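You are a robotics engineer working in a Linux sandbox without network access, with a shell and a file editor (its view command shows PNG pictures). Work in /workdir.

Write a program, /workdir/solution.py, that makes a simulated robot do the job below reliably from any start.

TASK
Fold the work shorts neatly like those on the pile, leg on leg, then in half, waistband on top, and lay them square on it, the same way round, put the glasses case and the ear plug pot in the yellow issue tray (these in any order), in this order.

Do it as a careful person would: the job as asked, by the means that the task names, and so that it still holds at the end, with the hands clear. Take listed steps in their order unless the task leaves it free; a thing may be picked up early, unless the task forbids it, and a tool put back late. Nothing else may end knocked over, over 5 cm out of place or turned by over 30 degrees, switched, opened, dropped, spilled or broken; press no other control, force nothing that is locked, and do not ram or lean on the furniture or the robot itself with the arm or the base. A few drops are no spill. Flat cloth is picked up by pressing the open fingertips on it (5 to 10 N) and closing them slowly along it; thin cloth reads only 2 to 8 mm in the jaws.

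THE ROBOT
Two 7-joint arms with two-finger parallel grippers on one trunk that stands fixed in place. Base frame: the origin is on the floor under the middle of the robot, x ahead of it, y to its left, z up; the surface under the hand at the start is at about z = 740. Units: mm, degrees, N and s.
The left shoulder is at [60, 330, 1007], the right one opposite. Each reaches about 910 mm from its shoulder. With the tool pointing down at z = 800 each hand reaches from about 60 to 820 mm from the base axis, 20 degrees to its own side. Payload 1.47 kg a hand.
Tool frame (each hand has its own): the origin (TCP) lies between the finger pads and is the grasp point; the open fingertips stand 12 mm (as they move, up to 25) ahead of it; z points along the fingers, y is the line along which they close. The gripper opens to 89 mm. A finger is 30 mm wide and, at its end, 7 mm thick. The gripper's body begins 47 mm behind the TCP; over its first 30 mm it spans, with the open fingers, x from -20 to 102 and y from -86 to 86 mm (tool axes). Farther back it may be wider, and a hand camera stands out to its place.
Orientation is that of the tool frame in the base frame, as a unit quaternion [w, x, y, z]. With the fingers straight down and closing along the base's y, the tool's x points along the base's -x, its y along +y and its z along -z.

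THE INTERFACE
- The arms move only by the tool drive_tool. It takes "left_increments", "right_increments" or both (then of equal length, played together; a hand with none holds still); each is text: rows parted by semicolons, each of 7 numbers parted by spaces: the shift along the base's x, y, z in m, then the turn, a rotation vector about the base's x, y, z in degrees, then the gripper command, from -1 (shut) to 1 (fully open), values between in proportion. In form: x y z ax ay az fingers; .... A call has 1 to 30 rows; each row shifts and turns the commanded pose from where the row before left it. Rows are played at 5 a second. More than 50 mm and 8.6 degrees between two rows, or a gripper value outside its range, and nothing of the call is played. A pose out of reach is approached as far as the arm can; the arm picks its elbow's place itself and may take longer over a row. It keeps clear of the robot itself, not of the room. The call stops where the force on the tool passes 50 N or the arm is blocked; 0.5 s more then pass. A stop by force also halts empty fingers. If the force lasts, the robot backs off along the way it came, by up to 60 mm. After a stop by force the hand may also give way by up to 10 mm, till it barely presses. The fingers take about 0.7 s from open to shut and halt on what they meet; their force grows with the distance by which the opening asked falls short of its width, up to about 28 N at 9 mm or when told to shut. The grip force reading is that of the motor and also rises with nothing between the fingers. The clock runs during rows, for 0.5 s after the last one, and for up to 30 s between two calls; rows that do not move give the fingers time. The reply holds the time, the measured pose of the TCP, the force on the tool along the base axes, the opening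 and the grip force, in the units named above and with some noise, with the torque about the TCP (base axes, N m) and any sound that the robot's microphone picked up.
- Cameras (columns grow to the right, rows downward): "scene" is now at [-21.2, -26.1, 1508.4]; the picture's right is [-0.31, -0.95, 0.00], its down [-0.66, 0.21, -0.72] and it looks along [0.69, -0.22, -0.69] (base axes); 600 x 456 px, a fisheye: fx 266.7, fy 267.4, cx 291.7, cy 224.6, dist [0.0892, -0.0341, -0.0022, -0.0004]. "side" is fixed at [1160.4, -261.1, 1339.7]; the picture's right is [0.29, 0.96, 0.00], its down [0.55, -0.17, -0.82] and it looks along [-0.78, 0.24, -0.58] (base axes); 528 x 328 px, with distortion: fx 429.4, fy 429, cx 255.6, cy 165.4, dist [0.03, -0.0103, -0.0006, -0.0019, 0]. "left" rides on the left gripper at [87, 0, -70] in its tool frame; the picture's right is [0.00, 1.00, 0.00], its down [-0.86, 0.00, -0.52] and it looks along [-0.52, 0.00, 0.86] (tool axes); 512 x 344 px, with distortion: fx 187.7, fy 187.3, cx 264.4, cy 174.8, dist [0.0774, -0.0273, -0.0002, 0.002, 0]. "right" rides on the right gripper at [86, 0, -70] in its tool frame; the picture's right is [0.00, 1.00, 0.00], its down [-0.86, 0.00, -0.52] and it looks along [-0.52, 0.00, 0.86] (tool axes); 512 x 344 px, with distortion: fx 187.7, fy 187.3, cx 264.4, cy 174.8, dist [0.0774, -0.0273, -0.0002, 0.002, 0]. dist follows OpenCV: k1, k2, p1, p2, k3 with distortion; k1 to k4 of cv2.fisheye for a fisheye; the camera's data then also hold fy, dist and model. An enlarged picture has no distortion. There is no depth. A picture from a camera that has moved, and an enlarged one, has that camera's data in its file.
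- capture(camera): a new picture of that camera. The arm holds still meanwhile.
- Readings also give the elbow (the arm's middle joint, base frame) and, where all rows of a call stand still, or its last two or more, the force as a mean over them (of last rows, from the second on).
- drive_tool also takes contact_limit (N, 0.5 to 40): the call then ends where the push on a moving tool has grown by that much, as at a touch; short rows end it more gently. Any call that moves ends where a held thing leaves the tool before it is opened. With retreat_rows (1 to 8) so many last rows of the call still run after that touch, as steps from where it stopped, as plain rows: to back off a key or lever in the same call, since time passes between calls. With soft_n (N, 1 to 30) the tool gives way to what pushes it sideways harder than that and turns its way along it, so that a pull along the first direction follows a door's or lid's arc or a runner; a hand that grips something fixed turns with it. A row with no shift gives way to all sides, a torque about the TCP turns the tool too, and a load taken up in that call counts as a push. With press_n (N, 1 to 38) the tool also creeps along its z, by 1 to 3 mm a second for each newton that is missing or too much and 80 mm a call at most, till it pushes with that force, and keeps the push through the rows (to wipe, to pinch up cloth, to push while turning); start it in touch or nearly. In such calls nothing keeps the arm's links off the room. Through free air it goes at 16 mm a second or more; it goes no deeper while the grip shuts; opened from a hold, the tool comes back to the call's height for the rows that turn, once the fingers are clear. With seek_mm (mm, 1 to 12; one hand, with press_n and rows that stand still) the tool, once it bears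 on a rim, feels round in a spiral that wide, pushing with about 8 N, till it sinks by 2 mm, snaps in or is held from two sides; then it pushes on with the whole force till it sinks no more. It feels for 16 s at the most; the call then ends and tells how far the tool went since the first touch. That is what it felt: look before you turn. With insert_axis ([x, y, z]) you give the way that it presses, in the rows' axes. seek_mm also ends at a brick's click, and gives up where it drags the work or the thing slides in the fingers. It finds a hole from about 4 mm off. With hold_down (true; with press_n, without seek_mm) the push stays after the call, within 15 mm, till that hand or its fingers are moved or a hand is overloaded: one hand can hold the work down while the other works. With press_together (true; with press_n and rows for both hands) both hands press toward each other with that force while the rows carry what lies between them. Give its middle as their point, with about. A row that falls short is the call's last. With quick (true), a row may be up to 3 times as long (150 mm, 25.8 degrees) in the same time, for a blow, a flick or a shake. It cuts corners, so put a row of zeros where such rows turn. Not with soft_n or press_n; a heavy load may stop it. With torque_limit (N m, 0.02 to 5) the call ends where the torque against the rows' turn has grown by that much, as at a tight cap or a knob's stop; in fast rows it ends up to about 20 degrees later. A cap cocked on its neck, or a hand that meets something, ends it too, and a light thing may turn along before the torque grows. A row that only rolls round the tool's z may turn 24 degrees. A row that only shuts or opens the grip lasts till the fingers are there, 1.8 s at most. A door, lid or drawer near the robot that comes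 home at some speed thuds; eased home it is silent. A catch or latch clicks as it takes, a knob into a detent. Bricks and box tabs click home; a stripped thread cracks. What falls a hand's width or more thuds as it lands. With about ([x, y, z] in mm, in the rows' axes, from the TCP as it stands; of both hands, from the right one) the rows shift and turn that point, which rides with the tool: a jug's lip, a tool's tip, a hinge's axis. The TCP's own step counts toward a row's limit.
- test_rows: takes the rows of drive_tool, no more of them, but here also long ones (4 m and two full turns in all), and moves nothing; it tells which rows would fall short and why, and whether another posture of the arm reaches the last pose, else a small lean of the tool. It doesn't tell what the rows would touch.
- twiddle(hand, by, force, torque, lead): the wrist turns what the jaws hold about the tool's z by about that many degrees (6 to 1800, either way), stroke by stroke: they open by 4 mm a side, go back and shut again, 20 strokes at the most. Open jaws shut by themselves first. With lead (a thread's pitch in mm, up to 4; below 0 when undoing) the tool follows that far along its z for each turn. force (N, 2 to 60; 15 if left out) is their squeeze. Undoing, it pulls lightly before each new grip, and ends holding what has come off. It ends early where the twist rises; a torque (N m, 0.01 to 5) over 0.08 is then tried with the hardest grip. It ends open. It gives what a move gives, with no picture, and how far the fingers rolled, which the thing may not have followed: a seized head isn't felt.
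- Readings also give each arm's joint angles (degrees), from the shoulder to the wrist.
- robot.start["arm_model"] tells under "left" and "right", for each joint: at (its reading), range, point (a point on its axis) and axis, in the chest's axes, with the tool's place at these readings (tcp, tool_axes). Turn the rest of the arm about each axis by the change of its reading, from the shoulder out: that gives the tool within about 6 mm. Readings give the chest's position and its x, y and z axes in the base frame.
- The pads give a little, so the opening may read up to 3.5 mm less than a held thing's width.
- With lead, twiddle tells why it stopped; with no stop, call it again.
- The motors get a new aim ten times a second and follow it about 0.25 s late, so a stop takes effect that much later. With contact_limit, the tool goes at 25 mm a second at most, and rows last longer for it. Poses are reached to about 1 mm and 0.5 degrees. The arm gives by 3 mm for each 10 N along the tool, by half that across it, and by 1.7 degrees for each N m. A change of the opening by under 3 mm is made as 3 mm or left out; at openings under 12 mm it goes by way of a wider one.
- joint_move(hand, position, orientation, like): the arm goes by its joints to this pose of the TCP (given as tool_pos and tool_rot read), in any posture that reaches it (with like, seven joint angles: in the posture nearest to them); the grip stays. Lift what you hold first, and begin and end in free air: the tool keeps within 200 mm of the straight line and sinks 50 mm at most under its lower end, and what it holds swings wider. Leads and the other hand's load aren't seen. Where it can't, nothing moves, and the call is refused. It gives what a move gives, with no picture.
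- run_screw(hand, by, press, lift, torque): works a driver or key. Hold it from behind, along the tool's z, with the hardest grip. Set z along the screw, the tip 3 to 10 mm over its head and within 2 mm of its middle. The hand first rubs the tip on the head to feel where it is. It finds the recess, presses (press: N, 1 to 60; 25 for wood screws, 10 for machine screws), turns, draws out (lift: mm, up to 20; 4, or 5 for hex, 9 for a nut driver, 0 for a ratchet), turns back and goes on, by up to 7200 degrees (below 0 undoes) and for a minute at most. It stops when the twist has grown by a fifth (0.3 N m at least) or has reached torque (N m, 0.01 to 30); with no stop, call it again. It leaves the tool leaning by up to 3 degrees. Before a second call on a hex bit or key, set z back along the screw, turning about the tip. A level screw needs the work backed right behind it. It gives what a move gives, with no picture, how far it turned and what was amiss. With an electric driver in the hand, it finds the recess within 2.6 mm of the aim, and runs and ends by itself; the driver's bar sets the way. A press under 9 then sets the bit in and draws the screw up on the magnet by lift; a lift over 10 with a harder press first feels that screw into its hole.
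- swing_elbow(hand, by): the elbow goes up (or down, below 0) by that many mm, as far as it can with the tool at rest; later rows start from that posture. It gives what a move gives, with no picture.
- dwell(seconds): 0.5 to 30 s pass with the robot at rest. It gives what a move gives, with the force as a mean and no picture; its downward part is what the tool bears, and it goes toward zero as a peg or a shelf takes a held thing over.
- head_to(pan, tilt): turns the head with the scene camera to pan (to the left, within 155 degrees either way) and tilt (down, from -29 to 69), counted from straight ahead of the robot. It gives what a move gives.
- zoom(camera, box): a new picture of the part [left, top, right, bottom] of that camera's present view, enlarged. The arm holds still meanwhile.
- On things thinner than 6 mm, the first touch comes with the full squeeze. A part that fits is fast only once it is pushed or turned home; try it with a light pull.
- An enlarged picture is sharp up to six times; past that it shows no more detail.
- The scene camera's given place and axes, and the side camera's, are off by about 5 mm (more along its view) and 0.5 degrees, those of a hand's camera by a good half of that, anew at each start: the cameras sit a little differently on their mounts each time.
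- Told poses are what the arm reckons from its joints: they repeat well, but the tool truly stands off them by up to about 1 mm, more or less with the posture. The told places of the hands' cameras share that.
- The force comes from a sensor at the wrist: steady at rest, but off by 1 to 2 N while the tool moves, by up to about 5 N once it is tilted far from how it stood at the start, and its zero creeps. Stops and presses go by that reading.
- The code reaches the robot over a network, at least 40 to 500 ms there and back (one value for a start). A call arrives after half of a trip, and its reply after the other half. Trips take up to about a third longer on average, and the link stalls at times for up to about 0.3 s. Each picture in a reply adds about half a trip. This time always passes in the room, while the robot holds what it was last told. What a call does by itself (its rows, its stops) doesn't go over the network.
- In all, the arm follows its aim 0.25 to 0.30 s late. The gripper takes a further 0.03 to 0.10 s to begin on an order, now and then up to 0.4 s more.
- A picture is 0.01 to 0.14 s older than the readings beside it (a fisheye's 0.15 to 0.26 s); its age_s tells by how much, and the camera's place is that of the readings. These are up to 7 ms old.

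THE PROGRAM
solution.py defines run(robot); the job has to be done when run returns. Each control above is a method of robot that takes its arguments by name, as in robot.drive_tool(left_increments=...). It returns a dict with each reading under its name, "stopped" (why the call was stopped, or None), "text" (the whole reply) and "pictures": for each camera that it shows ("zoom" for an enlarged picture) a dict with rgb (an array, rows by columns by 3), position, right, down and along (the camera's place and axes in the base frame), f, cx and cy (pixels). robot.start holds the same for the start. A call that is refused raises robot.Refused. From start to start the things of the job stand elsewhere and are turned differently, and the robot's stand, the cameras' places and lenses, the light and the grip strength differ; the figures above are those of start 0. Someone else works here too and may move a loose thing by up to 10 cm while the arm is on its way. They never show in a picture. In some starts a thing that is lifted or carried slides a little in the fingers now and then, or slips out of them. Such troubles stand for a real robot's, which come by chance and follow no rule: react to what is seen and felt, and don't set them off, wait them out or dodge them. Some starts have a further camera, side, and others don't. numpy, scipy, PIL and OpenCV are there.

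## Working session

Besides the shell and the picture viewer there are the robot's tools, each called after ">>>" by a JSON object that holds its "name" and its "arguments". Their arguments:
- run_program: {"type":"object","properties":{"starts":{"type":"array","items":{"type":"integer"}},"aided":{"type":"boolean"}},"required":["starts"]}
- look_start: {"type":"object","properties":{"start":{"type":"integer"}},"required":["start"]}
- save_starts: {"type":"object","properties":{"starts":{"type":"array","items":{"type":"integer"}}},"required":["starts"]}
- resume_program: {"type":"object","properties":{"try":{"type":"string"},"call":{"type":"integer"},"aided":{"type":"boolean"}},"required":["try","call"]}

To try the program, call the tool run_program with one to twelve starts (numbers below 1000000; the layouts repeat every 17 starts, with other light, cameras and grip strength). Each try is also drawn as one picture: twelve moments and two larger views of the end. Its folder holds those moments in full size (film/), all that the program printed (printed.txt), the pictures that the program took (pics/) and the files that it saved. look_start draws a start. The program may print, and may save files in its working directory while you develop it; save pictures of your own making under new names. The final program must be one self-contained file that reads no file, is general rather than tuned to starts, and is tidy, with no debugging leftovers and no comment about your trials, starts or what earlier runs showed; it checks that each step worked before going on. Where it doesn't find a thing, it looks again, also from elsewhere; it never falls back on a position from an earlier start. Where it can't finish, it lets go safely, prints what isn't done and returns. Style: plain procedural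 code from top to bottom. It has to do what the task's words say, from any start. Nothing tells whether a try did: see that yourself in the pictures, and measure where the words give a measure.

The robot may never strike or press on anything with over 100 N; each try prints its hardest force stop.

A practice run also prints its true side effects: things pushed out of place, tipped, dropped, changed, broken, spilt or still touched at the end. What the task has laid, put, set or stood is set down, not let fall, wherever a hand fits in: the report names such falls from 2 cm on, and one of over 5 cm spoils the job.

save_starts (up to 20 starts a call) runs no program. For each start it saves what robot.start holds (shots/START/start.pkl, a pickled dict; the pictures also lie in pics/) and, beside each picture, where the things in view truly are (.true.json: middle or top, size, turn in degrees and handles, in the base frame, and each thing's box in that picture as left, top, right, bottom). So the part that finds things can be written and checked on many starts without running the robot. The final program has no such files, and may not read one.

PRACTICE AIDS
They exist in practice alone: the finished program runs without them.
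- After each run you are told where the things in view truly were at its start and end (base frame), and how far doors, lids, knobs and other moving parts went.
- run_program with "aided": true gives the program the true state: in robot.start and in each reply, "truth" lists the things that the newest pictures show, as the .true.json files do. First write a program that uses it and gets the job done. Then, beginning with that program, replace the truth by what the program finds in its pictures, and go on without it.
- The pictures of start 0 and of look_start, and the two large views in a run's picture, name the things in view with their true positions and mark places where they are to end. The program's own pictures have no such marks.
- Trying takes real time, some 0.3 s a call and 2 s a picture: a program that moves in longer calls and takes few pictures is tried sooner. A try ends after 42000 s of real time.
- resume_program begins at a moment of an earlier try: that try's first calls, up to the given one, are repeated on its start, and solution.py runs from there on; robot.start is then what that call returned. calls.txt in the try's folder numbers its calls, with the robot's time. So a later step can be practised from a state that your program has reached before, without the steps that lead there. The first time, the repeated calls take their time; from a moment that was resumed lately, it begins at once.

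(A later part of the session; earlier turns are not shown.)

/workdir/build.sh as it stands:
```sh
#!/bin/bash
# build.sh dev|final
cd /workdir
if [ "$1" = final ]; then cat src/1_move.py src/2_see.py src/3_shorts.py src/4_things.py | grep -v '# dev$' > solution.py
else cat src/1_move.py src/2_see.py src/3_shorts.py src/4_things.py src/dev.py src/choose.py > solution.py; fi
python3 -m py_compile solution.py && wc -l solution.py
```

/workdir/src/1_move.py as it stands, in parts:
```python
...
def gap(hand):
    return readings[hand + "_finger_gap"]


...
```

```bash
cd /workdir; cat src/4_things.py; echo ------; cat src/dev.py; echo ------; cat src/choose.py; echo -----; cat /tmp/choose_test.py; echo ----
```

```text
# ---------------------------------------------------------------- the small things

# kind: name, height, and the bounds of length and width in a picture
THINGS = {"tray": ("the yellow tray", 40, (160, 240), (115, 185)),
          "pot": ("the ear plug pot", 33, (24, 70), (22, 55)),
          "case": ("the glasses case", 30, (110, 185), (35, 85))}
# where a thing is to stand in the tray: along it and across it, from its middle
BERTHS = {"pot": (42, 32), "case": (0, -20)}


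def read_thing(picture, kind):
    """Middle, length, width and direction of the thing, or None."""
    _, height, lengths, widths = THINGS[kind]
    for points in patches(picture, TABLE + height, kind, 400):
        found = box(points)
        if lengths[0] < found[1] < lengths[1] and widths[0] < found[2] < widths[1]:
            return found


def locate(robot, kind, near=None):
    """Measure the thing from above with the left camera; if it isn't seen near there, find it from the head first."""
    name, height = THINGS[kind][:2]

    def from_above(point):
        yaw = 180 + np.clip(heading(point - SHOULDER[L][:2]), -45, 45)
        return look(robot, L, at(point, TABLE + height), 280, yaw, lambda p: read_thing(p, kind), name)

    if near is not None:
        try:
            return from_above(near)
        except Failed:
            pass
    travel(robot, L, PARK[L])
    for pan, tilt in ((10, 58), (35, 52), (-15, 52)):
        keep(robot.head_to(pan=pan, tilt=tilt))
        found = read_thing(snap(robot, "scene"), kind)
        if found is not None:
            return from_above(found[0])
    return from_above(np.array([450.0, 200.0]))


def grip_yaw(kind, thing, others):
    """The yaw that grips the case across, or the pot with the fingers farthest from other things."""
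    outward = 180 + heading(thing[0] - SHOULDER[L][:2])
    if kind == "case":
        return outward + wrap(thing[3] - outward, 180)

    def room(yaw):
        fingers = thing[0] + np.outer([-40, 40], way(yaw + 90))
        gaps = [np.linalg.norm(np.maximum(abs((fingers - middle) @ axes(angle).T) - [long / 2, wide / 2], 0), axis=1)
                for middle, long, wide, angle in others]
        return min(np.min(gaps), 35) - 0.02 * abs(yaw - outward)

    return max(outward + np.arange(-90, 91, 10), key=room)


def pick(robot, kind, thing, others):
    """Grip the thing; return the yaw of the grip, or None if it isn't there any more."""
    yaw, width = grip_yaw(kind, thing, others), min(thing[2], 52)
    opening[L] = OPEN
    follow(robot, {L: [aim(L, at(thing[0], TABLE + 130), yaw), aim(L, at(thing[0], TABLE + 75), yaw)]})
    again = read_thing(snap(robot, L), kind)
    note("again", again)  # dev
    if again is not None and np.linalg.norm(again[0] - thing[0]) > 18:
        return None
    opening[L] = width + 24
    follow(robot, {L: [aim(L, at(thing[0], TABLE + 42), yaw)] * 2})
    if not touch(robot, L, 39, 6) or tip(L)[2] < TABLE + 10:
        set_fingers(robot, [L], width - 12, 4)
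        if width - 9 < gap(L) < width + 6:
            return yaw
        set_fingers(robot, [L], width + 24)
    follow(robot, {L: [shifted(L, 0, 0, 80)]})


def set_down(robot, depth=60):
    """Lower what the left hand holds till it stands, let go and rise."""
    touch(robot, L, depth)
    set_fingers(robot, [L], min(gap(L) + 10, OPEN), 2)
    follow(robot, {L: [pose(L), shifted(L, 0, 0, 90)]}, 20)


def put_in_tray(robot, kind):
    name = THINGS[kind][0]
    tray = thing = None
    for _ in range(6):
        tray = locate(robot, "tray", tray and tray[0])
        others = [tray] + ([locate(robot, "case")] if kind == "pot" and thing is None else [])
        thing = locate(robot, kind, thing and thing[0])
        note("found", kind, thing, "tray", tray)  # dev
        if np.all(abs(axes(tray[3]) @ (thing[0] - tray[0])) < [tray[1] / 2 - 20, tray[2] / 2 - 20]):
            return
        yaw = pick(robot, kind, thing, others)
        if yaw is None:
            continue
        berth = tray[0] + np.array(BERTHS[kind]) @ axes(tray[3])
        end_yaw = yaw + wrap(tray[3] + 90 * (kind == "pot") - yaw, 180)
        z = tip(L)[2] + THINGS["tray"][1] + 18
        try:
            follow(robot, {L: [aim(L, at(thing[0], z), yaw), aim(L, at(berth, z), end_yaw)]}, 25)
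            peek(L)  # dev
            follow(robot, {L: [aim(L, at(berth, z - 15), end_yaw)]})
            set_down(robot)
            thing = (berth,)
        except Slipped:
            follow(robot, {L: [shifted(L, 0, 0, 60)]})
    raise Failed("can't get " + name + " into the tray")


# ---------------------------------------------------------------- the job

def let_go(robot):
    """Set down whatever the hands hold, and take them up."""
    for hand in (L, R):
        try:
            if opening[hand] < gap(hand) - 1:
                for _ in range(3):
                    if touch(robot, hand, 120):
                        break
            set_fingers(robot, [hand], min(gap(hand) + 25, OPEN), 2)
            follow(robot, {hand: [shifted(hand, 0, 0, max(0, TABLE + 180 - tip(hand)[2]))]}, slack=200)
        except (Failed, robot.Refused):
            continue


def run(robot):
    keep(robot.start)
    steps = [("the shorts, folded and laid on the pile", lambda: fold_shorts(robot)),
             ("the ear plug pot in the tray", lambda: put_in_tray(robot, "pot")),
             ("the glasses case in the tray", lambda: put_in_tray(robot, "case"))]
    steps = choose(robot, steps)  # dev
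    for i, (_, step) in enumerate(steps):
        try:
            step()
        except (Failed, robot.Refused) as reason:
            let_go(robot)
            print("Stopped: %s. Not done: %s." % (reason, "; ".join(name for name, _ in steps[i:])))
            return
    print("Done: the shorts lie folded on the pile, and the pot and the case are in the tray.")
------

# ================================================================ dev wrapper
import traceback
np.set_printoptions(precision=1, suppress=True, linewidth=200)
V = {}
_D = {}
def _f(v):
    if isinstance(v, (tuple, list)): return "(" + " ".join(_f(a) for a in v) + ")"
    if isinstance(v, (float, np.floating)): return "%.1f" % v
    return str(v)
def note(*a):
    with open("log.txt", "a") as f: f.write("# " + " ".join(_f(v) for v in a) + "\n")
def peek(*cams):
    for c in cams:
        try: _D["robot"].capture(camera=c)
        except _D["robot"].Refused: pass
class Proxy:
    def __init__(s, r): s.r = r; s.start = r.start; s.Refused = r.Refused; s.n = 0; s.last = ""
    def __getattr__(s, name):
        def call(**kw):
            import sys
            who = [f.name for f in traceback.extract_stack()[-7:-1] if f.name not in ("drive", "<lambda>", "run", "_run", "<module>")]
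            try: r = getattr(s.r, name)(**kw)
            except s.Refused as e:
                note("REFUSED", name, e); raise
            s.n += 1
            hs = [h for h in (L, R) if h + "_increments" in kw or kw.get("hand") == h]
            t = "%3d %6.1f %s %s" % (s.n, r.get("t", 0), "/".join(who[-2:]), kw.get("camera", ""))
            for h in hs:
                w, x, y, z = r[h + "_tool_rot"]; Q = Rotation.from_quat([x, y, z, w]); zz = Q.apply([0, 0, 1])
                t += " | %s %s ln%d F%s g%.1f j%s" % (h[0].upper(), np.rint(r[h + "_tool_pos"] + 25 * zz).astype(int).tolist(), np.degrees(np.arccos(-zz[2])), np.rint(r[h + "_contact_force"]).astype(int).tolist(), r[h + "_finger_gap"], np.rint(r[h + "_joint angles"]).astype(int).tolist())
            if r.get("stopped") and "contact_limit" not in kw: t += " STOP " + r["stopped"][:110]
            t = t.replace(", ", ",")
            for a in r.get("truth") or []:
                _D[a["name"]] = a
                if a["name"] == "blue work shorts":
                    o = ("      own %s neck %s c %s top %s" % (a["own_corners"], a["neck"], a["centre"], a["top_z"])).replace(".0", "").replace(", ", ",")
                    if o != s.last: t += "\n" + o; s.last = o
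            with open("log.txt", "a") as f: f.write(t + "\n")
            return r
        return call
def slide_test(robot, middle, top):
    if not V.get("slide"): return
    yaw = 180 + heading(middle - SHOULDER[R][:2]); P = middle + [-30, 20]
    opening[R] = OPEN
    follow(robot, {R: [aim(R, at(P, top + 90), yaw), aim(R, at(P, top + 35), yaw)]})
    touch(robot, R, 50, 2)
    set_fingers(robot, [R], OPEN, press_n=V["slide"])
    note("slide 20,-0")
    drive(robot, {R: [[-2.5, 0, 0, 0, 0, 0, OPEN]] * 8}, press_n=V["slide"])
    note("turn 8")
    drive(robot, {R: [[0, 0, 0, 0, 0, 1, OPEN]] * 8}, press_n=V["slide"])
    follow(robot, {R: [shifted(R, 0, 0, 50)]})
    look(robot, R, at(middle, top), 400, 160, lambda p: 1, "")
_run = run
def run(robot):
    _D["robot"] = p = Proxy(robot)
    try: _run(p)
    except Exception:
        note(traceback.format_exc()); raise
------
def choose(robot, steps):
    V["slide"] = 4
    return steps
-----
def choose(robot, steps):
    def test():
        for h in (R, L): travel(robot, h, PARK[h])
        hem, angle, length = find_shorts(robot)
        calibrate(robot, R, hem + np.array([0.8, -0.1]) * length @ axes(angle), 180 + angle)
        top, pile = find_pile(robot, hem, angle, length); note("pile", top, pile)
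        travel(robot, R, aim(R, at(hem + [330, -330], 1000), 165))
        calibrate(robot, L, hem + np.array([0.65, 0.15]) * length @ axes(angle), 160 + angle)
        note("hem", look(robot, L, at(hem + [50, 0], TABLE), 250, 155 + angle, lambda p: read_hem(p, hem, angle), "the gap between the legs"))
        if hem[0] < 270 and hem[1] > -200:
            travel(robot, L, aim(L, [790, -30, 900], 200)); travel(robot, R, aim(R, [770, -330, 900], 160))
            pinch(robot, {L: (np.array([780., 0]), 180), R: (np.array([780., -330]), 180)}, 60)
            follow(robot, {h: [shifted(h, -50, 0, 100)] for h in (L, R)})
        travel(robot, R, PARK[R])
    return [("test", test)] + steps[1:]
----
```

```bash
cd /workdir; python3 - <<'E'
import re
p='src/4_things.py'; s=open(p).read()
s=s.replace("if width - 9 < gap(L) < width + 6:","if width - 9 < gap(L) < width + 14:")
open(p,'w').write(s)
E
cp src/choose.py /tmp/choose_full.py; cp /tmp/choose_test.py src/choose.py; ./build.sh dev; cat dev/mock.py | head -80; timeout 500 python3 dev/mock.py 2>&1 | tail -5; tail -30 /tmp/mock/log.txt | cut -c1-200
```

```text
819 solution.py
# crude stand-in robot: catches python errors only. Renders a flat top-down world whose cloth jumps between stages.
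import sys,os,numpy as np,cv2,runpy,traceback
from scipy.spatial.transform import Rotation as Rot
sys.path.insert(0,'/workdir/dev'); from lib import load
st=load(int(sys.argv[1]) if len(sys.argv)>1 else 12); O=np.array([400,-355.])
class Refused(Exception): pass
half=np.array([[480,0],[480,-195],[435,-195],[200,-285],[0,-317],[0,-34],[185,-5],[185,0]],float)
full=np.vstack([half,half[::-1]*[1,-1]])
pack=np.array([[0,0],[0,-190],[-45,-190],[-50,-300],[-270,-280],[-270,0]],float)
def rz(a): a=np.radians(a); return np.array([[np.cos(a),np.sin(a)],[-np.sin(a),np.cos(a)]])
class Robot:
    Refused=Refused
    def __init__(s):
        s.start=st; s.S={k:v for k,v in st.items() if k not in('pictures','text')}; s.things={'pot':[389,11,0],'case':[476,131,56]}; s.held=None; s.packet=None
    def pose(s,h): w,x,y,z=s.S[h+'_tool_rot']; return np.array(s.S[h+'_tool_pos'],float),Rot.from_quat([x,y,z,w])
    def set(s,h,P,Q): x,y,z,w=Q.as_quat(); s.S[h+'_tool_pos']=list(P); s.S[h+'_tool_rot']=[w,x,y,z]
    def reply(s,stopped=None): s.S['t']+=1; return dict(s.S,stopped=stopped,text='',pictures={})
    def stack(s): return [f.name for f in traceback.extract_stack()]
    def drive_tool(s,**kw):
        stop=None; stk=s.stack()
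        for h in('left','right'):
            if h+'_increments' not in kw: continue
            rows=np.array([[float(v) for v in r.split()] for r in kw[h+'_increments'].split(';')]); assert len(rows)<=30 and rows.shape[1]==7
            assert np.linalg.norm(rows[:,:3],axis=1).max()<=.05 and np.linalg.norm(rows[:,3:6],axis=1).max()<=8.6 and abs(rows[:,6]).max()<=1.00001
            P,Q=s.pose(h)
            for r in rows:
                P=P+r[:3]*1000; Q=Rot.from_rotvec(np.radians(r[3:6]))*Q; t=P+Q.apply([0,0,25])
                if 'contact_limit' in kw and t[2]<(776 if t[1]<-700 else 749): stop='touch'; break
            s.set(h,P,Q); g=(rows[-1,6]+1)*44.4
            if 'press_n' in kw or s.S[h+'_finger_gap']==6: g=max(g,6)
            if 'put_in_tray' in stk and h=='left':
                for k,w in(('pot',38),('case',48)):
                    if g<w and (s.held==k or np.hypot(*(t[:2]-s.things[k][:2]))<15): s.held=k; g=w; s.things[k][:2]=t[:2]; break
                else: s.held=None
            s.S[h+'_finger_gap']=g
            if h=='right' and g==6 and ('lay_in_half' in stk or 'tow_onto_pile' in stk): s.packet=t[:2]+[240,250]
        return s.reply(stop)
    def joint_move(s,hand,position,orientation,like): w,x,y,z=orientation; s.set(hand,position,Rot.from_quat([x,y,z,w])); return s.reply()
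    def head_to(s,pan,tilt): return s.reply()
    def dwell(s,seconds): return s.reply()
    def capture(s,camera):
        p=dict(st['pictures'][camera]); W=np.zeros((1400,2400,3),'uint8'); W[:]=(95,155,115)
        def poly(P,c): cv2.fillPoly(W,[np.rint((np.array(P)+[0,1400])[:,::-1]).astype('i')],c)
        def rect(c,a,l,w,col): poly(np.array([[l,w],[l,-w],[-l,-w],[-l,w]])/2@rz(a)+c,col)
        stk=s.stack(); B=(72,85,125)
        poly(pack@rz(-9)+[767,-735],B)
        if s.packet is not None: poly(pack+s.packet,B)
        elif 'take_cross_line' in stk: poly(half+[360,-75],B)
        else: poly(full+O,B)
        rect([690,65],0,190,140,(230,200,80)); rect(s.things['pot'][:2],0,36,36,(220,135,70)); rect(s.things['case'][:2],0 if s.things['case'][0]>600 else 56,140,48,(60,60,60))
        if camera in('left','right'):
            P,Q=s.pose(camera); p['position']=P+Q.apply([86.3,0,-70]); p['right'],p['down'],p['along']=Q.apply([[0,1,0],[-.856,0,-.516],[-.516,0,.856]])
        p.pop('dist'); p.pop('model',None); h,w=p['rgb'].shape[:2]; u,v=np.meshgrid(np.arange(w),np.arange(h))
        d=p['along']+(u-p['cx'])[...,None]/p['f']*p['right']+(v-p['cy'])[...,None]/p['fy']*p['down']
        X=p['position']+d*((750-p['position'][2])/np.minimum(d[...,2:],-1e-3))
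        p['rgb']=cv2.remap(W,(X[...,1]+1400).astype('f'),X[...,0].astype('f'),cv2.INTER_LINEAR)
        return dict(stopped=None,text='',pictures={camera:p})
os.makedirs('/tmp/mock',exist_ok=True); os.chdir('/tmp/mock'); open('log.txt','w').close()
runpy.run_path('/workdir/solution.py')['run'](Robot())
Done: the shorts lie folded on the pile, and the pot and the case are in the tray.
 54    0.0 look/snap left
# found pot ([729.  97.] 36.0 36.0 -90.0) tray ([690.  65.] 174.0 128.0 0.0)
 55   39.0 locate/travel  | L [250,620,975] ln0 F[0,0,0] g88.8 j[40,-8,-12,123,-2,64,-151]
 56   40.0 put_in_tray/locate 
 57    0.0 locate/snap scene
 58   41.0 look/follow  | L [611,84,945] ln15 F[0,0,0] g88.8 j[40,-8,-12,123,-2,64,-151]
 59    0.0 look/snap left
 60   42.0 locate/travel  | L [250,620,975] ln0 F[0,0,0] g88.8 j[40,-8,-12,123,-2,64,-151]
 61   43.0 put_in_tray/locate 
 62    0.0 locate/snap scene
 63   44.0 look/follow  | L [413,151,935] ln16 F[0,0,0] g88.8 j[40,-8,-12,123,-2,64,-151]
 64    0.0 look/snap left
# found case ([475.1 130.6] 130.7 45.3 56.3) tray ([687.  65.] 172.0 128.0 0.0)
 65   45.0 pick/follow  | L [475,131,815] ln0 F[0,0,0] g88.8 j[40,-8,-12,123,-2,64,-151]
 66    0.0 pick/snap left
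# again ([481.8 140.2] 122.9 42.5 56.3)
 67   46.0 pick/follow  | L [475,131,782] ln0 F[0,0,0] g69.3 j[40,-8,-12,123,-2,64,-151]
 68   47.0 pick/touch  | L [475,131,748] ln0 F[0,0,0] g69.3 j[40,-8,-12,123,-2,64,-151]
 69   48.0 pick/set_fingers  | L [475,131,748] ln0 F[0,0,0] g48.0 j[40,-8,-12,123,-2,64,-151]
 70   49.0 put_in_tray/follow  | L [687,45,806] ln0 F[0,0,0] g48.0 j[40,-8,-12,123,-2,64,-151]
 71    0.0 put_in_tray/peek left
 72   50.0 put_in_tray/follow  | L [687,45,791] ln0 F[0,0,0] g48.0 j[40,-8,-12,123,-2,64,-151]
 73   51.0 set_down/touch  | L [687,45,745] ln0 F[0,0,0] g48.0 j[40,-8,-12,123,-2,64,-151]
 74   52.0 set_down/set_fingers  | L [687,45,745] ln0 F[0,0,0] g58.0 j[40,-8,-12,123,-2,64,-151]
 75   53.0 set_down/follow  | L [687,45,835] ln0 F[0,0,0] g58.0 j[40,-8,-12,123,-2,64,-151]
 76   54.0 look/follow  | L [636,86,945] ln16 F[0,0,0] g88.8 j[40,-8,-12,123,-2,64,-151]
 77    0.0 look/snap left
 78   55.0 look/follow  | L [637,68,935] ln15 F[0,0,0] g88.8 j[40,-8,-12,123,-2,64,-151]
 79    0.0 look/snap left
# found case ([687.  45.] 128.0 40.0 0.0) tray ([690.  65.] 174.0 128.0 0.0)
```

>>> {"name": "run_program", "arguments": {"starts": [1,12,6,5,13,8], "aided": true}}

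```text
start 1: the program crashed; ended at 91 s after 44 calls; force stops 0; side effects: none; picture: runs/013_start1/film.png
truly, at the start (base frame, mm): blue work shorts middle [488.0, -155.0, 743.0], its own corners (two of the hem, then the upper outer ends) [[250.0, 162.0, 747.0], [250.0, -472.0, 746.0], [729.0, -353.0, 747.0], [729.0, 39.0, 751.0]], the middle of its top edge [730.0, -155.0, 742.0], 100% lying open; glasses case middle [344.0, 396.0, 756.0], turned 7.0 degrees; yellow issue tray top [540.0, 265.0, 744.0], turned 0.0 degrees; ear plug pot middle [352.0, 194.0, 756.0], turned 43.0 degrees; issue tray middle [540.0, 265.0, 760.0], turned 0.0 degrees
truly, at the end (base frame, mm): blue work shorts middle [488.0, -155.0, 743.0], its own corners (two of the hem, then the upper outer ends) [[250.0, 162.0, 747.0], [250.0, -472.0, 746.0], [729.0, -353.0, 747.0], [729.0, 39.0, 751.0]], the middle of its top edge [730.0, -155.0, 742.0], 100% lying open; glasses case middle [344.0, 396.0, 756.0], turned 7.0 degrees; yellow issue tray top [540.0, 265.0, 744.0], turned 0.0 degrees; ear plug pot middle [352.0, 194.0, 756.0], turned 43.0 degrees; folded work shorts middle [460.0, -652.0, 764.0], turned -86.0 degrees; folded work shorts middle [443.0, -664.0, 748.0], turned -88.0 degrees
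solution.py:775: RuntimeWarning: invalid value encountered in arccos
  t += " | %s %s ln%d F%s g%.1f j%s" % (h[0].upper(), np.rint(r[h + "_tool_pos"] + 25 * zz).astype(int).tolist(), np.degrees(np.arccos(-zz[2])), np.rint(r[h + "_contact_force"]).astype(int).tolist(), r[h + "_finger_gap"], np.rint(r[h + "_joint angles"]).astype(int).tolist())
Traceback (most recent call last):
  File "solution.py", line 802, in run
    try: _run(p)
         ~~~~^^^
  File "solution.py", line 739, in run
    step()
    ~~~~^^
  File "solution.py", line 734, in <lambda>
    ("the ear plug pot in the tray", lambda: put_in_tray(robot, "pot")),
                                             ~~~~~~~~~~~^^^^^^^^^^^^^^
  File "solution.py", line 694, in put_in_tray
    thing = locate(robot, kind, thing and thing[0])
  File "solution.py", line 638, in locate
    travel(robot, L, PARK[L])
    ~~~~~~^^^^^^^^^^^^^^^^^^^
  File "solution.py", line 164, in travel
    keep(robot.joint_move(hand=hand, position=tcp.tolist(), orientation=[w, x, y, z],
         ~~~~~~~~~~~~~~~~^^^^^^^^^^^^^^^^^^^^^^^^^^^^^^^^^^^^^^^^^^^^^^^^^^^^^^^^^^^^
  File "solution.py", line 775, in call
    t += " | %s %s ln%d F%s g%.1f j%s" % (h[0].upper(), np.rint(r[h + "_tool_pos"] + 25 * zz).astype(int).tolist(), np.degrees(np.arccos(-zz[2])), np.rint(r[h + "_contact_force"]).astype(int).tolist(), r[h + "_finger_gap"], np.rint(r[h + "_joint angles"]).astype(int).tolist())
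         ~~~~~~~~~~~~~~~~~~~~~~~~~~~~~~^~~~~~~~~~~~~~~~~~~~~~~~~~~~~~~~~~~~~~~~~~~~~~~~~~~~~~~~~~~~~~~~~~~~~~~~~~~~~~~~~~~~~~~~~~~~~~~~~~~~~~~~~~~~~~~~~~~~~~~~~~~~~~~~~~~~~~~~~~~~~~~~~~~~~~~~~~~~~~~~~~~~~~~~~~~~~~~~~~~~~~~~~~~~~~~~~~~~~~~~~~~~~~~~~~~~~~~~~~~~~~~~~~~~~~~~~~~~~~
ValueError: cannot convert float NaN to integer

start 12: the program ran to its end; ended at 127 s after 79 calls; force stops 0; side effects: none; picture: runs/013_start12/film.png
truly, at the start (base frame, mm): blue work shorts middle [638.0, -355.0, 743.0], its own corners (two of the hem, then the upper outer ends) [[400.0, -38.0, 747.0], [400.0, -672.0, 746.0], [879.0, -553.0, 747.0], [879.0, -161.0, 751.0]], the middle of its top edge [880.0, -355.0, 742.0], 100% lying open; glasses case middle [476.0, 131.0, 756.0], turned -34.0 degrees; yellow issue tray top [690.0, 65.0, 744.0], turned 0.0 degrees; ear plug pot middle [389.0, 11.0, 756.0], turned 172.0 degrees; issue tray middle [690.0, 65.0, 760.0], turned 0.0 degrees
truly, at the end (base frame, mm): blue work shorts middle [638.0, -355.0, 743.0], its own corners (two of the hem, then the upper outer ends) [[400.0, -38.0, 747.0], [400.0, -672.0, 746.0], [879.0, -553.0, 747.0], [879.0, -161.0, 751.0]], the middle of its top edge [880.0, -355.0, 742.0], 100% lying open; glasses case middle [691.0, 44.0, 760.0], turned -90.0 degrees; yellow issue tray top [690.0, 65.0, 744.0], turned 0.0 degrees; ear plug pot middle [733.0, 96.0, 760.0], turned 127.0 degrees; issue tray middle [690.0, 65.0, 760.0], turned 0.0 degrees
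Done: the shorts lie folded on the pile, and the pot and the case are in the tray.

start 6: the program ran to its end; ended at 149 s after 103 calls; force stops 0; side effects: none; picture: runs/013_start6/film.png
truly, at the start (base frame, mm): blue work shorts middle [488.0, -355.0, 743.0], its own corners (two of the hem, then the upper outer ends) [[250.0, -38.0, 747.0], [250.0, -672.0, 746.0], [729.0, -553.0, 747.0], [729.0, -161.0, 751.0]], the middle of its top edge [730.0, -355.0, 742.0], 100% lying open; glasses case middle [314.0, 134.0, 756.0], turned -126.0 degrees; yellow issue tray top [540.0, 65.0, 744.0], turned 0.0 degrees; ear plug pot middle [331.0, 26.0, 756.0], turned -150.0 degrees; issue tray middle [540.0, 65.0, 760.0], turned 0.0 degrees
truly, at the end (base frame, mm): blue work shorts middle [488.0, -355.0, 743.0], its own corners (two of the hem, then the upper outer ends) [[250.0, -38.0, 747.0], [250.0, -672.0, 746.0], [729.0, -553.0, 747.0], [729.0, -161.0, 751.0]], the middle of its top edge [730.0, -355.0, 742.0], 100% lying open; glasses case middle [540.0, 45.0, 760.0], turned -89.0 degrees; yellow issue tray top [540.0, 65.0, 744.0], turned 0.0 degrees; ear plug pot middle [583.0, 98.0, 760.0], turned -171.0 degrees; issue tray middle [540.0, 65.0, 760.0], turned 0.0 degrees; folded work shorts middle [504.0, -871.0, 764.0], turned -96.0 degrees; folded work shorts middle [485.0, -876.0, 748.0], turned -98.0 degrees
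Done: the shorts lie folded on the pile, and the pot and the case are in the tray.

start 5: the program ran to its end; ended at 116 s after 79 calls; force stops 0; side effects: none; picture: runs/013_start5/film.png
truly, at the start (base frame, mm): blue work shorts middle [538.0, -305.0, 743.0], its own corners (two of the hem, then the upper outer ends) [[300.0, 12.0, 747.0], [300.0, -622.0, 746.0], [780.0, -503.0, 747.0], [779.0, -110.0, 751.0]], the middle of its top edge [780.0, -305.0, 742.0], 100% lying open; glasses case middle [422.0, 237.0, 756.0], turned -153.0 degrees; yellow issue tray top [590.0, 115.0, 744.0], turned 0.0 degrees; ear plug pot middle [439.0, 43.0, 756.0], turned -63.0 degrees; issue tray middle [590.0, 115.0, 760.0], turned 0.0 degrees
truly, at the end (base frame, mm): blue work shorts middle [538.0, -305.0, 743.0], its own corners (two of the hem, then the upper outer ends) [[300.0, 12.0, 746.0], [300.0, -622.0, 746.0], [780.0, -503.0, 746.0], [779.0, -110.0, 750.0]], the middle of its top edge [780.0, -305.0, 742.0], 100% lying open; glasses case middle [591.0, 95.0, 760.0], turned -89.0 degrees; yellow issue tray top [590.0, 115.0, 744.0], turned 0.0 degrees; ear plug pot middle [633.0, 150.0, 760.0], turned -135.0 degrees; issue tray middle [590.0, 115.0, 760.0], turned 0.0 degrees; folded work shorts middle [564.0, -814.0, 764.0], turned -86.0 degrees; folded work shorts middle [546.0, -827.0, 748.0], turned -89.0 degrees
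Done: the shorts lie folded on the pile, and the pot and the case are in the tray.

start 13: the program ran to its end; ended at 143 s after 79 calls; force stops 0; side effects: none; picture: runs/013_start13/film.png
truly, at the start (base frame, mm): blue work shorts middle [588.0, -305.0, 743.0], its own corners (two of the hem, then the upper outer ends) [[350.0, 12.0, 747.0], [350.0, -622.0, 746.0], [829.0, -503.0, 747.0], [829.0, -111.0, 751.0]], the middle of its top edge [830.0, -305.0, 742.0], 100% lying open; glasses case middle [398.0, 236.0, 756.0], turned 175.0 degrees; yellow issue tray top [640.0, 115.0, 744.0], turned 0.0 degrees; ear plug pot middle [351.0, 86.0, 756.0], turned 24.0 degrees; issue tray middle [640.0, 115.0, 760.0], turned 0.0 degrees
truly, at the end (base frame, mm): blue work shorts middle [588.0, -305.0, 743.0], its own corners (two of the hem, then the upper outer ends) [[350.0, 12.0, 747.0], [350.0, -622.0, 746.0], [829.0, -503.0, 747.0], [829.0, -111.0, 751.0]], the middle of its top edge [830.0, -305.0, 742.0], 100% lying open; glasses case middle [640.0, 94.0, 760.0], turned 90.0 degrees; yellow issue tray top [640.0, 115.0, 744.0], turned 0.0 degrees; ear plug pot middle [682.0, 146.0, 760.0], turned -27.0 degrees; issue tray middle [640.0, 115.0, 760.0], turned 0.0 degrees; folded work shorts middle [577.0, -823.0, 764.0], turned -85.0 degrees; folded work shorts middle [560.0, -835.0, 748.0], turned -88.0 degrees
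Done: the shorts lie folded on the pile, and the pot and the case are in the tray.

start 8: the program ran to its end; ended at 139 s after 79 calls; force stops 0; side effects: none; picture: runs/013_start8/film.png
truly, at the start (base frame, mm): blue work shorts middle [538.0, -205.0, 743.0], its own corners (two of the hem, then the upper outer ends) [[300.0, 112.0, 747.0], [300.0, -522.0, 746.0], [779.0, -403.0, 747.0], [779.0, -11.0, 751.0]], the middle of its top edge [780.0, -205.0, 742.0], 100% lying open; glasses case middle [366.0, 337.0, 756.0], turned -1.0 degrees; yellow issue tray top [590.0, 215.0, 744.0], turned 0.0 degrees; ear plug pot middle [409.0, 211.0, 756.0], turned 97.0 degrees
truly, at the end (base frame, mm): blue work shorts middle [538.0, -205.0, 743.0], its own corners (two of the hem, then the upper outer ends) [[300.0, 112.0, 747.0], [300.0, -522.0, 746.0], [779.0, -403.0, 747.0], [779.0, -11.0, 751.0]], the middle of its top edge [780.0, -205.0, 742.0], 100% lying open; glasses case middle [588.0, 196.0, 760.0], turned -91.0 degrees; yellow issue tray top [590.0, 215.0, 744.0], turned 0.0 degrees; ear plug pot middle [632.0, 247.0, 760.0], turned 26.0 degrees; issue tray middle [590.0, 215.0, 760.0], turned 0.0 degrees; folded work shorts middle [511.0, -714.0, 764.0], turned -82.0 degrees; folded work shorts middle [496.0, -725.0, 748.0], turned -85.0 degrees
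Done: the shorts lie folded on the pile, and the pot and the case are in the tray.
```

```bash
cd /workdir; sed -i 's/np.arccos(-zz\[2\])/np.arccos(np.clip(-zz[2], -1, 1))/' src/dev.py; cut -c1-230 runs/013_start1/log.txt | grep -v own; for s in 12 6 5 13 8; do echo == $s; grep '^#' runs/013_start$s/log.txt | cut -c1-200; done
```

```text
  1    3.9 test/travel  | R [199,-850,975] ln0 F[0,1,0] g88.7 j[-69,12,-6,96,2,72,-1]
  2    8.1 test/travel  | L [250,620,975] ln0 F[0,0,0] g88.7 j[-55,-25,-2,136,0,70,-1]
  3    9.1 find_shorts/travel  | R [200,-850,975] ln0 F[0,0,0] g88.7 j[-69,12,-6,96,2,72,-1]
  4   10.1 find_shorts/travel  | L [250,620,975] ln0 F[0,0,0] g88.7 j[-55,-25,-1,136,0,70,-1]
  5   11.6 test/find_shorts 
  6    0.0 find_shorts/snap scene
  7   15.0 calibrate/travel  | R [570,-206,855] ln15 F[0,1,0] g88.7 j[-17,8,31,129,-16,29,27]
  8   16.8 calibrate/set_fingers  | R [570,-206,855] ln15 F[0,1,0] g88.7 j[-17,8,31,129,-16,29,27]
  9    0.0 calibrate/snap right
# camera right [-2.6  1.5  8.7]
 10   19.2 find_pile/travel  | R [414,-631,1075] ln16 F[0,1,0] g88.7 j[-23,-17,-18,116,1,64,-21]
 11   20.2 look/follow  | R [415,-629,1074] ln15 F[0,0,0] g88.7 j[-23,-16,-17,116,0,65,-20]
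 12    0.0 look/snap right
 13   23.0 find_pile/follow  | R [391,-585,851] ln0 F[0,0,0] g0.0 j[-23,-3,-14,136,-1,46,-7]
 14   27.6 find_pile/touch  | R [391,-585,771] ln0 F[-1,0,1] g0.0 j[-23,8,-14,140,4,32,-10]
 15   28.8 find_pile/follow  | R [391,-585,811] ln0 F[-1,1,0] g0.0 j[-23,2,-15,139,1,39,-8]
 16   31.1 look/follow  | R [400,-616,1057] ln15 F[0,1,0] g88.7 j[-23,-21,-17,122,-1,63,-20]
 17    0.0 look/snap right
# pile 771.2 ([ 581.  -490.1] 4.4 264.5 293.4)
 18   34.0 test/travel  | R [582,-492,1000] ln0 F[0,1,0] g88.7 j[-16,14,-1,91,0,76,-3]
 19   37.6 calibrate/travel  | L [503,-70,854] ln15 F[0,0,0] g88.7 j[39,20,5,112,-14,35,35]
 20   39.5 calibrate/set_fingers  | L [502,-71,854] ln15 F[0,0,0] g88.7 j[39,20,5,112,-14,35,35]
 21    0.0 calibrate/snap left
# camera left [-1.5  1.1  1.8]
 22   42.1 look/follow  | L [252,-138,875] ln16 F[0,-1,0] g88.7 j[56,4,16,128,-21,39,62]
 23    0.0 look/snap left
# hem [ 252.5 -155.3]
 24   46.0 test/travel  | L [790,-31,900] ln26 F[1,-1,0] g88.7 j[26,56,0,50,0,47,46]
 25   47.8 test/travel  | R [769,-331,900] ln4 F[0,0,0] g88.7 j[-1,51,2,50,-2,75,20]
 26   50.8 pinch/follow  | L [782,0,761] ln20 F[0,0,0] g59.9 j[28,69,-3,44,-8,48,32] | R [780,-329,757] ln1 F[0,0,0] g59.6 j[-2,67,4,43,-4,68,1]
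 27   52.9 pinch/touch  | L [782,0,742] ln20 F[0,0,1] g59.9 j[28,72,-3,44,-8,47,32]
 28   55.0 pinch/touch  | R [780,-329,737] ln1 F[0,1,1] g59.9 j[-2,69,4,43,-4,67,1]
 29   56.1 pinch/set_fingers  | L [783,0,742] ln20 F[-1,0,2] g59.9 j[28,72,-3,42,-8,48,32] | R [781,-329,737] ln1 F[-1,0,4] g59.9 j[-2,69,4,43,-4,67,2]
 30   64.3 pinch/set_fingers  | L [785,1,744] ln20 F[0,2,7] g0.0 j[28,72,-3,42,-8,48,32] | R [781,-330,740] ln1 F[0,0,7] g0.0 j[-2,69,4,43,-4,67,1]
 31   66.6 test/follow  | L [733,0,836] ln20 F[0,0,0] g0.0 j[31,49,-4,69,-9,45,35] | R [731,-330,832] ln1 F[0,0,0] g0.0 j[-3,45,5,70,-4,64,2]
 32   68.4 test/follow  | L [735,1,846] ln20 F[0,0,0] g0.0 j[31,49,-4,68,-9,46,34] | R [732,-330,842] ln1 F[0,0,0] g0.0 j[-3,45,5,68,-4,65,2]
 33   71.5 test/travel  | R [201,-849,975] ln0 F[1,0,0] g0.0 j[-73,12,-2,96,0,72,0]
 34   75.1 locate/travel  | L [251,620,975] ln0 F[0,0,0] g0.0 j[-56,-25,0,136,0,69,-2]
 35   76.8 put_in_tray/locate 
 36    0.0 locate/snap scene
 37   81.2 look/follow  | L [477,268,945] ln16 F[0,0,0] g88.7 j[-20,-24,27,143,16,44,-12]
 38    0.0 look/snap left
 39   83.3 locate/travel  | L [248,622,975] ln0 F[0,0,0] g88.7 j[-56,-25,-1,135,0,70,-2]
 40   84.7 put_in_tray/locate 
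 41    0.0 locate/snap scene
 42   88.2 look/follow  | L [286,371,935] ln16 F[0,0,0] g88.7 j[-26,-76,12,170,16,70,-14]
 43    0.0 look/snap left
# Traceback (most recent call last):
  File "solution.py", line 802, in run
    try: _run(p)
         ~~~~^^^
  File "solution.py", line 739, in run
    step()
    ~~~~^^
  File "solution.py", line 734, in <lambda>
    ("the ear plug pot in the tray", lambda: put_in_tray(robot, "pot")),
                                             ~~~~~~~~~~~^^^^^^^^^^^^^^
  File "solution.py", line 694, in put_in_tray
    thing = locate(robot, kind, thing and thing[0])
  File "solution.py", line 638, in locate
    travel(robot, L, PARK[L])
    ~~~~~~^^^^^^^^^^^^^^^^^^^
  File "solution.py", line 164, in travel
    keep(robot.joint_move(hand=hand, position=tcp.tolist(), orientation=[w, x, y, z],
         ~~~~~~~~~~~~~~~~^^^^^^^^^^^^^^^^^^^^^^^^^^^^^^^^^^^^^^^^^^^^^^^^^^^^^^^^^^^^
                          like=[float(swing), 0, 0, 110, 0, 70, 0]))
                          ^^^^^^^^^^^^^^^^^^^^^^^^^^^^^^^^^^^^^^^^^
  File "solution.py", line 775, in call
    t += " | %s %s ln%d F%s g%.1f j%s" % (h[0].upper(), np.rint(r[h + "_tool_pos"] + 25 * zz).astype(int).tolist(), np.degrees(np.arccos(-zz[2])), np.rint(r[h + "_contact_force"]).astype(int).tolist(), r[h + "_finger_gap"], np.rin
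         ~~~~~~~~~~~~~~~~~~~~~~~~~~~~~~^~~~~~~~~~~~~~~~~~~~~~~~~~~~~~~~~~~~~~~~~~~~~~~~~~~~~~~~~~~~~~~~~~~~~~~~~~~~~~~~~~~~~~~~~~~~~~~~~~~~~~~~~~~~~~~~~~~~~~~~~~~~~~~~~~~~~~~~~~~~~~~~~~~~~~~~~~~~~~~~~~~~~~~~~~~~~~~~~~~~~~~~~~~~~~~
ValueError: cannot convert float NaN to integer

== 12
# camera right [-1.6 -0.9  2.8]
# pile 770.5 ([ 764.8 -733.4] -9.0 263.6 292.8)
# camera left [ 0.3  1.  -0.7]
# hem [ 402.2 -356.9]
# found pot ([390.  10.] 38.0 38.0 -90.0) tray ([692.  63.] 202.0 152.0 0.0)
# again ([392.5   8.5] 38.8 37.4 -45.0)
# found pot ([736.  96.] 42.0 42.0 0.0) tray ([692.  63.] 202.0 152.0 0.0)
# found case ([478.6 130.2] 133.8 47.2 55.5) tray ([692.  64.] 203.3 152.4 -0.8)
# again ([479.9 135.4] 132.9 44.7 56.3)
# found case ([694.  43.] 130.0 44.0 0.0) tray ([691.9  64.2] 203.0 152.4 -0.8)
== 6
# camera right [-2.  -1.2  2.4]
# pile 770.9 ([ 651.2 -735.3] -5.9 266.0 295.1)
# camera left [ 1.8 -1.8 -2.2]
# hem [ 250.9 -355.1]
# found pot ([331.  24.] 36.0 34.0 0.0) tray ([541.  64.] 200.0 150.0 0.0)
# again ([332.  22.] 38.0 38.0 -90.0)
# found pot ([586.6  98.8] 46.7 42.2 26.6) tray ([541.  64.] 200.0 150.0 0.0)
# found case ([315. 133.] 135.2 48.8 -36.9) tray ([541.  64.] 200.0 150.0 0.0)
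# again ([376.7 171.1] 131.2 47.5 -36.6)
# found case ([374.6 175.3] 134.3 48.9 -37.4) tray ([541.  64.] 200.0 150.0 0.0)
# again ([381. 175.] 132.8 45.6 -36.9)
# found case ([299.  11.] 124.0 72.0 0.0) tray ([541.  64.] 200.0 150.0 0.0)
# again None
# found case ([535.  42.] 136.0 42.0 0.0) tray ([541.  64.] 200.0 150.0 0.0)
== 5
# camera right [-2.2 -2.   7.7]
# pile 770.9 ([ 685.  -655.9] 3.5 264.2 293.1)
# camera left [2.5 1.5 4.3]
# hem [ 301.9 -305. ]
# found pot ([441.  43.] 36.0 36.0 -90.0) tray ([591. 115.] 200.0 152.0 0.0)
# again ([443.  43.] 40.0 36.0 0.0)
# found pot ([641.6 154.1] 58.6 44.2 24.4) tray ([591. 116.] 200.0 150.0 0.0)
# found case ([423.8 236.4] 135.8 51.9 -65.0) tray ([591. 115.] 200.0 152.0 0.0)
# again ([425.3 231.6] 132.7 45.9 -64.1)
# found case ([591.  95.] 132.0 44.0 0.0) tray ([591. 116.] 200.0 150.0 0.0)
== 13
# camera right [2.1 1.  2.9]
# pile 770.5 ([ 695.3 -660.2] 5.0 264.4 293.4)
# camera left [-1.6  1.7  5.3]
# hem [ 351.5 -305.6]
# found pot ([350.  85.] 38.0 36.0 0.0) tray ([640. 115.] 202.0 152.0 0.0)
# again ([353.  84.] 40.0 38.0 0.0)
# found pot ([688.3 151. ] 60.6 46.2 42.0) tray ([640. 115.] 202.0 152.0 0.0)
# found case ([398.1 235.2] 135.3 47.4 84.3) tray ([639. 114.] 200.0 154.0 0.0)
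# again ([397.4 230.8] 133.5 44.9 84.6)
# found case ([640.  94.] 130.0 42.0 0.0) tray ([640. 115.] 202.0 152.0 0.0)
== 8
# camera right [-3.2  4.3  4.1]
# pile 771.1 ([ 623.6 -544.2] 7.6 266.5 295.2)
# camera left [0.3 0.5 0.6]
# hem [ 302. -203.]
# found pot ([409. 213.] 36.0 36.0 -90.0) tray ([590. 216.] 198.0 150.0 0.0)
# again ([412. 211.] 38.0 36.0 0.0)
# found pot ([634. 250.] 42.0 42.0 -90.0) tray ([591. 216.] 200.0 150.0 0.0)
# found case ([365. 340.] 130.0 44.0 -90.0) tray ([591. 216.] 200.0 150.0 0.0)
# again ([366. 342.] 130.0 42.0 -90.0)
# found case ([590. 197.] 134.0 48.0 0.0) tray ([591. 216.] 200.0 150.0 0.0)
```

```bash
cd /workdir; cut -c1-200 runs/013_start6/log.txt | grep -v own | sed -n '62,125p' | sed 's/ j\[.*\]//'; ls runs/013_start6/pics | head -60 | tr '\n' ' '
```

```text
 58   91.2 locate/travel  | L [249,619,975] ln0 F[0,1,0] g88.8
 59   92.3 put_in_tray/locate 
 60    0.0 locate/snap scene
 61   96.1 look/follow  | L [469,89,944] ln15 F[0,0,0] g88.8
 62    0.0 look/snap left
 63   97.9 locate/travel  | L [248,620,975] ln0 F[0,1,0] g88.8
 64   98.9 put_in_tray/locate 
 65    0.0 locate/snap scene
 66  102.4 look/follow  | L [255,164,935] ln16 F[0,1,0] g88.8
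 67    0.0 look/snap left
# found case ([315. 133.] 135.2 48.8 -36.9) tray ([541.  64.] 200.0 150.0 0.0)
 68  104.9 pick/follow  | L [316,134,815] ln0 F[0,0,0] g88.8
 69    0.0 pick/snap left
# again ([376.7 171.1] 131.2 47.5 -36.6)
 70  107.6 look/follow  | L [493,91,944] ln16 F[0,0,0] g88.8
 71    0.0 look/snap left
 72  109.5 look/follow  | L [271,166,935] ln16 F[0,1,0] g88.8
 73    0.0 look/snap left
# found case ([374.6 175.3] 134.3 48.9 -37.4) tray ([541.  64.] 200.0 150.0 0.0)
 74  112.2 pick/follow  | L [375,176,815] ln0 F[0,0,0] g88.8
 75    0.0 pick/snap left
# again ([381. 175.] 132.8 45.6 -36.9)
 76  113.3 pick/follow  | L [374,175,782] ln0 F[0,1,0] g72.8
 77  115.5 pick/touch  | L [374,175,742] ln0 F[0,0,0] g72.8
 78  117.8 pick/set_fingers  | L [375,175,743] ln0 F[0,0,1] g48.0
 79  121.0 put_in_tray/follow  | L [542,44,801] ln0 F[0,0,-1] g48.0
 80    0.0 put_in_tray/peek left
 81  121.9 put_in_tray/follow  | L [541,45,786] ln0 F[0,0,-1] g48.0
 85  129.9 look/follow  | L [493,90,946] ln15 F[0,1,0] g88.8
 86    0.0 look/snap left
 87  131.7 look/follow  | L [494,72,934] ln15 F[0,0,0] g88.8
 88    0.0 look/snap left
# found case ([299.  11.] 124.0 72.0 0.0) tray ([541.  64.] 200.0 150.0 0.0)
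 89  134.0 pick/follow  | L [297,12,815] ln0 F[0,0,0] g88.8
 90    0.0 pick/snap left
# again None
 91  135.1 pick/follow  | L [300,11,782] ln0 F[1,0,0] g76.0
 92  137.3 pick/touch  | L [300,11,743] ln0 F[0,0,0] g76.0
 93  139.5 pick/set_fingers  | L [300,11,743] ln0 F[0,0,0] g40.0
 94  140.7 pick/set_fingers  | L [300,11,743] ln0 F[0,0,0] g76.0
 95  141.9 pick/follow  | L [300,11,823] ln0 F[0,0,0] g76.0
 96  143.7 look/follow  | L [493,90,945] ln15 F[0,0,0] g88.8
 97    0.0 look/snap left
 98  145.6 look/follow  | L [259,51,935] ln16 F[0,0,0] g88.8
 99    0.0 look/snap left
100  146.9 look/follow  | L [251,34,1018] ln16 F[0,0,0] g88.8
101    0.0 look/snap left
102  148.6 look/follow  | L [276,60,976] ln15 F[0,0,0] g88.8
103    0.0 look/snap left
# found case ([535.  42.] 136.0 42.0 0.0) tray ([541.  64.] 200.0 150.0 0.0)
000_left.json 000_left.png 000_right.json 000_right.png 000_scene.json 000_scene.png 000_side.json 000_side.png 007_scene.json 007_scene.png 010_right.json 010_right.png 014_right.json 014_right.png 020_right.json 020_right.png 026_left.json 026_left.png 031_left.json 031_left.png 036_scene.json 036_scene.png 038_left.json 038_left.png 042_scene.json 042_scene.png 044_left.json 044_left.png 048_scene.json 048_scene.png 050_left.json 050_left.png 053_left.json 053_left.png 059_left.json 059_left.png 067_left.json 067_left.png 069_left.json 069_left.png 073_scene.json 073_scene.png 075_left.json 075_left.png 079_scene.json 079_scene.png 081_left.json 081_left.png 084_left.json 084_left.png 086_left.json 086_left.png 088_left.json 088_left.png 091_left.json 091_left.png 097_left.json 097_left.png 104_left.json 104_left.png 
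```

```bash
cd /workdir; ls runs/013_start6/pics/*.png | tail -14 | xargs -n1 basename | tr '\n' ' '; python3 - <<'E'
import cv2,numpy as np,glob
fs=sorted(glob.glob('/workdir/runs/013_start6/pics/*_left.png'))[-8:]
ims=[cv2.imread(f) for f in fs]
for f,i in zip(fs,ims): cv2.putText(i,f[-12:-4],(5,20),0,0.6,(0,0,255),2)
cv2.imwrite('/workdir/pics/a.png',np.vstack([np.hstack(ims[:4]),np.hstack(ims[4:])]))
E
```

```text
079_scene.png 081_left.png 084_left.png 086_left.png 088_left.png 091_left.png 097_left.png 104_left.png 106_left.png 108_left.png 117_left.png 119_left.png 121_left.png 123_left.png 
```

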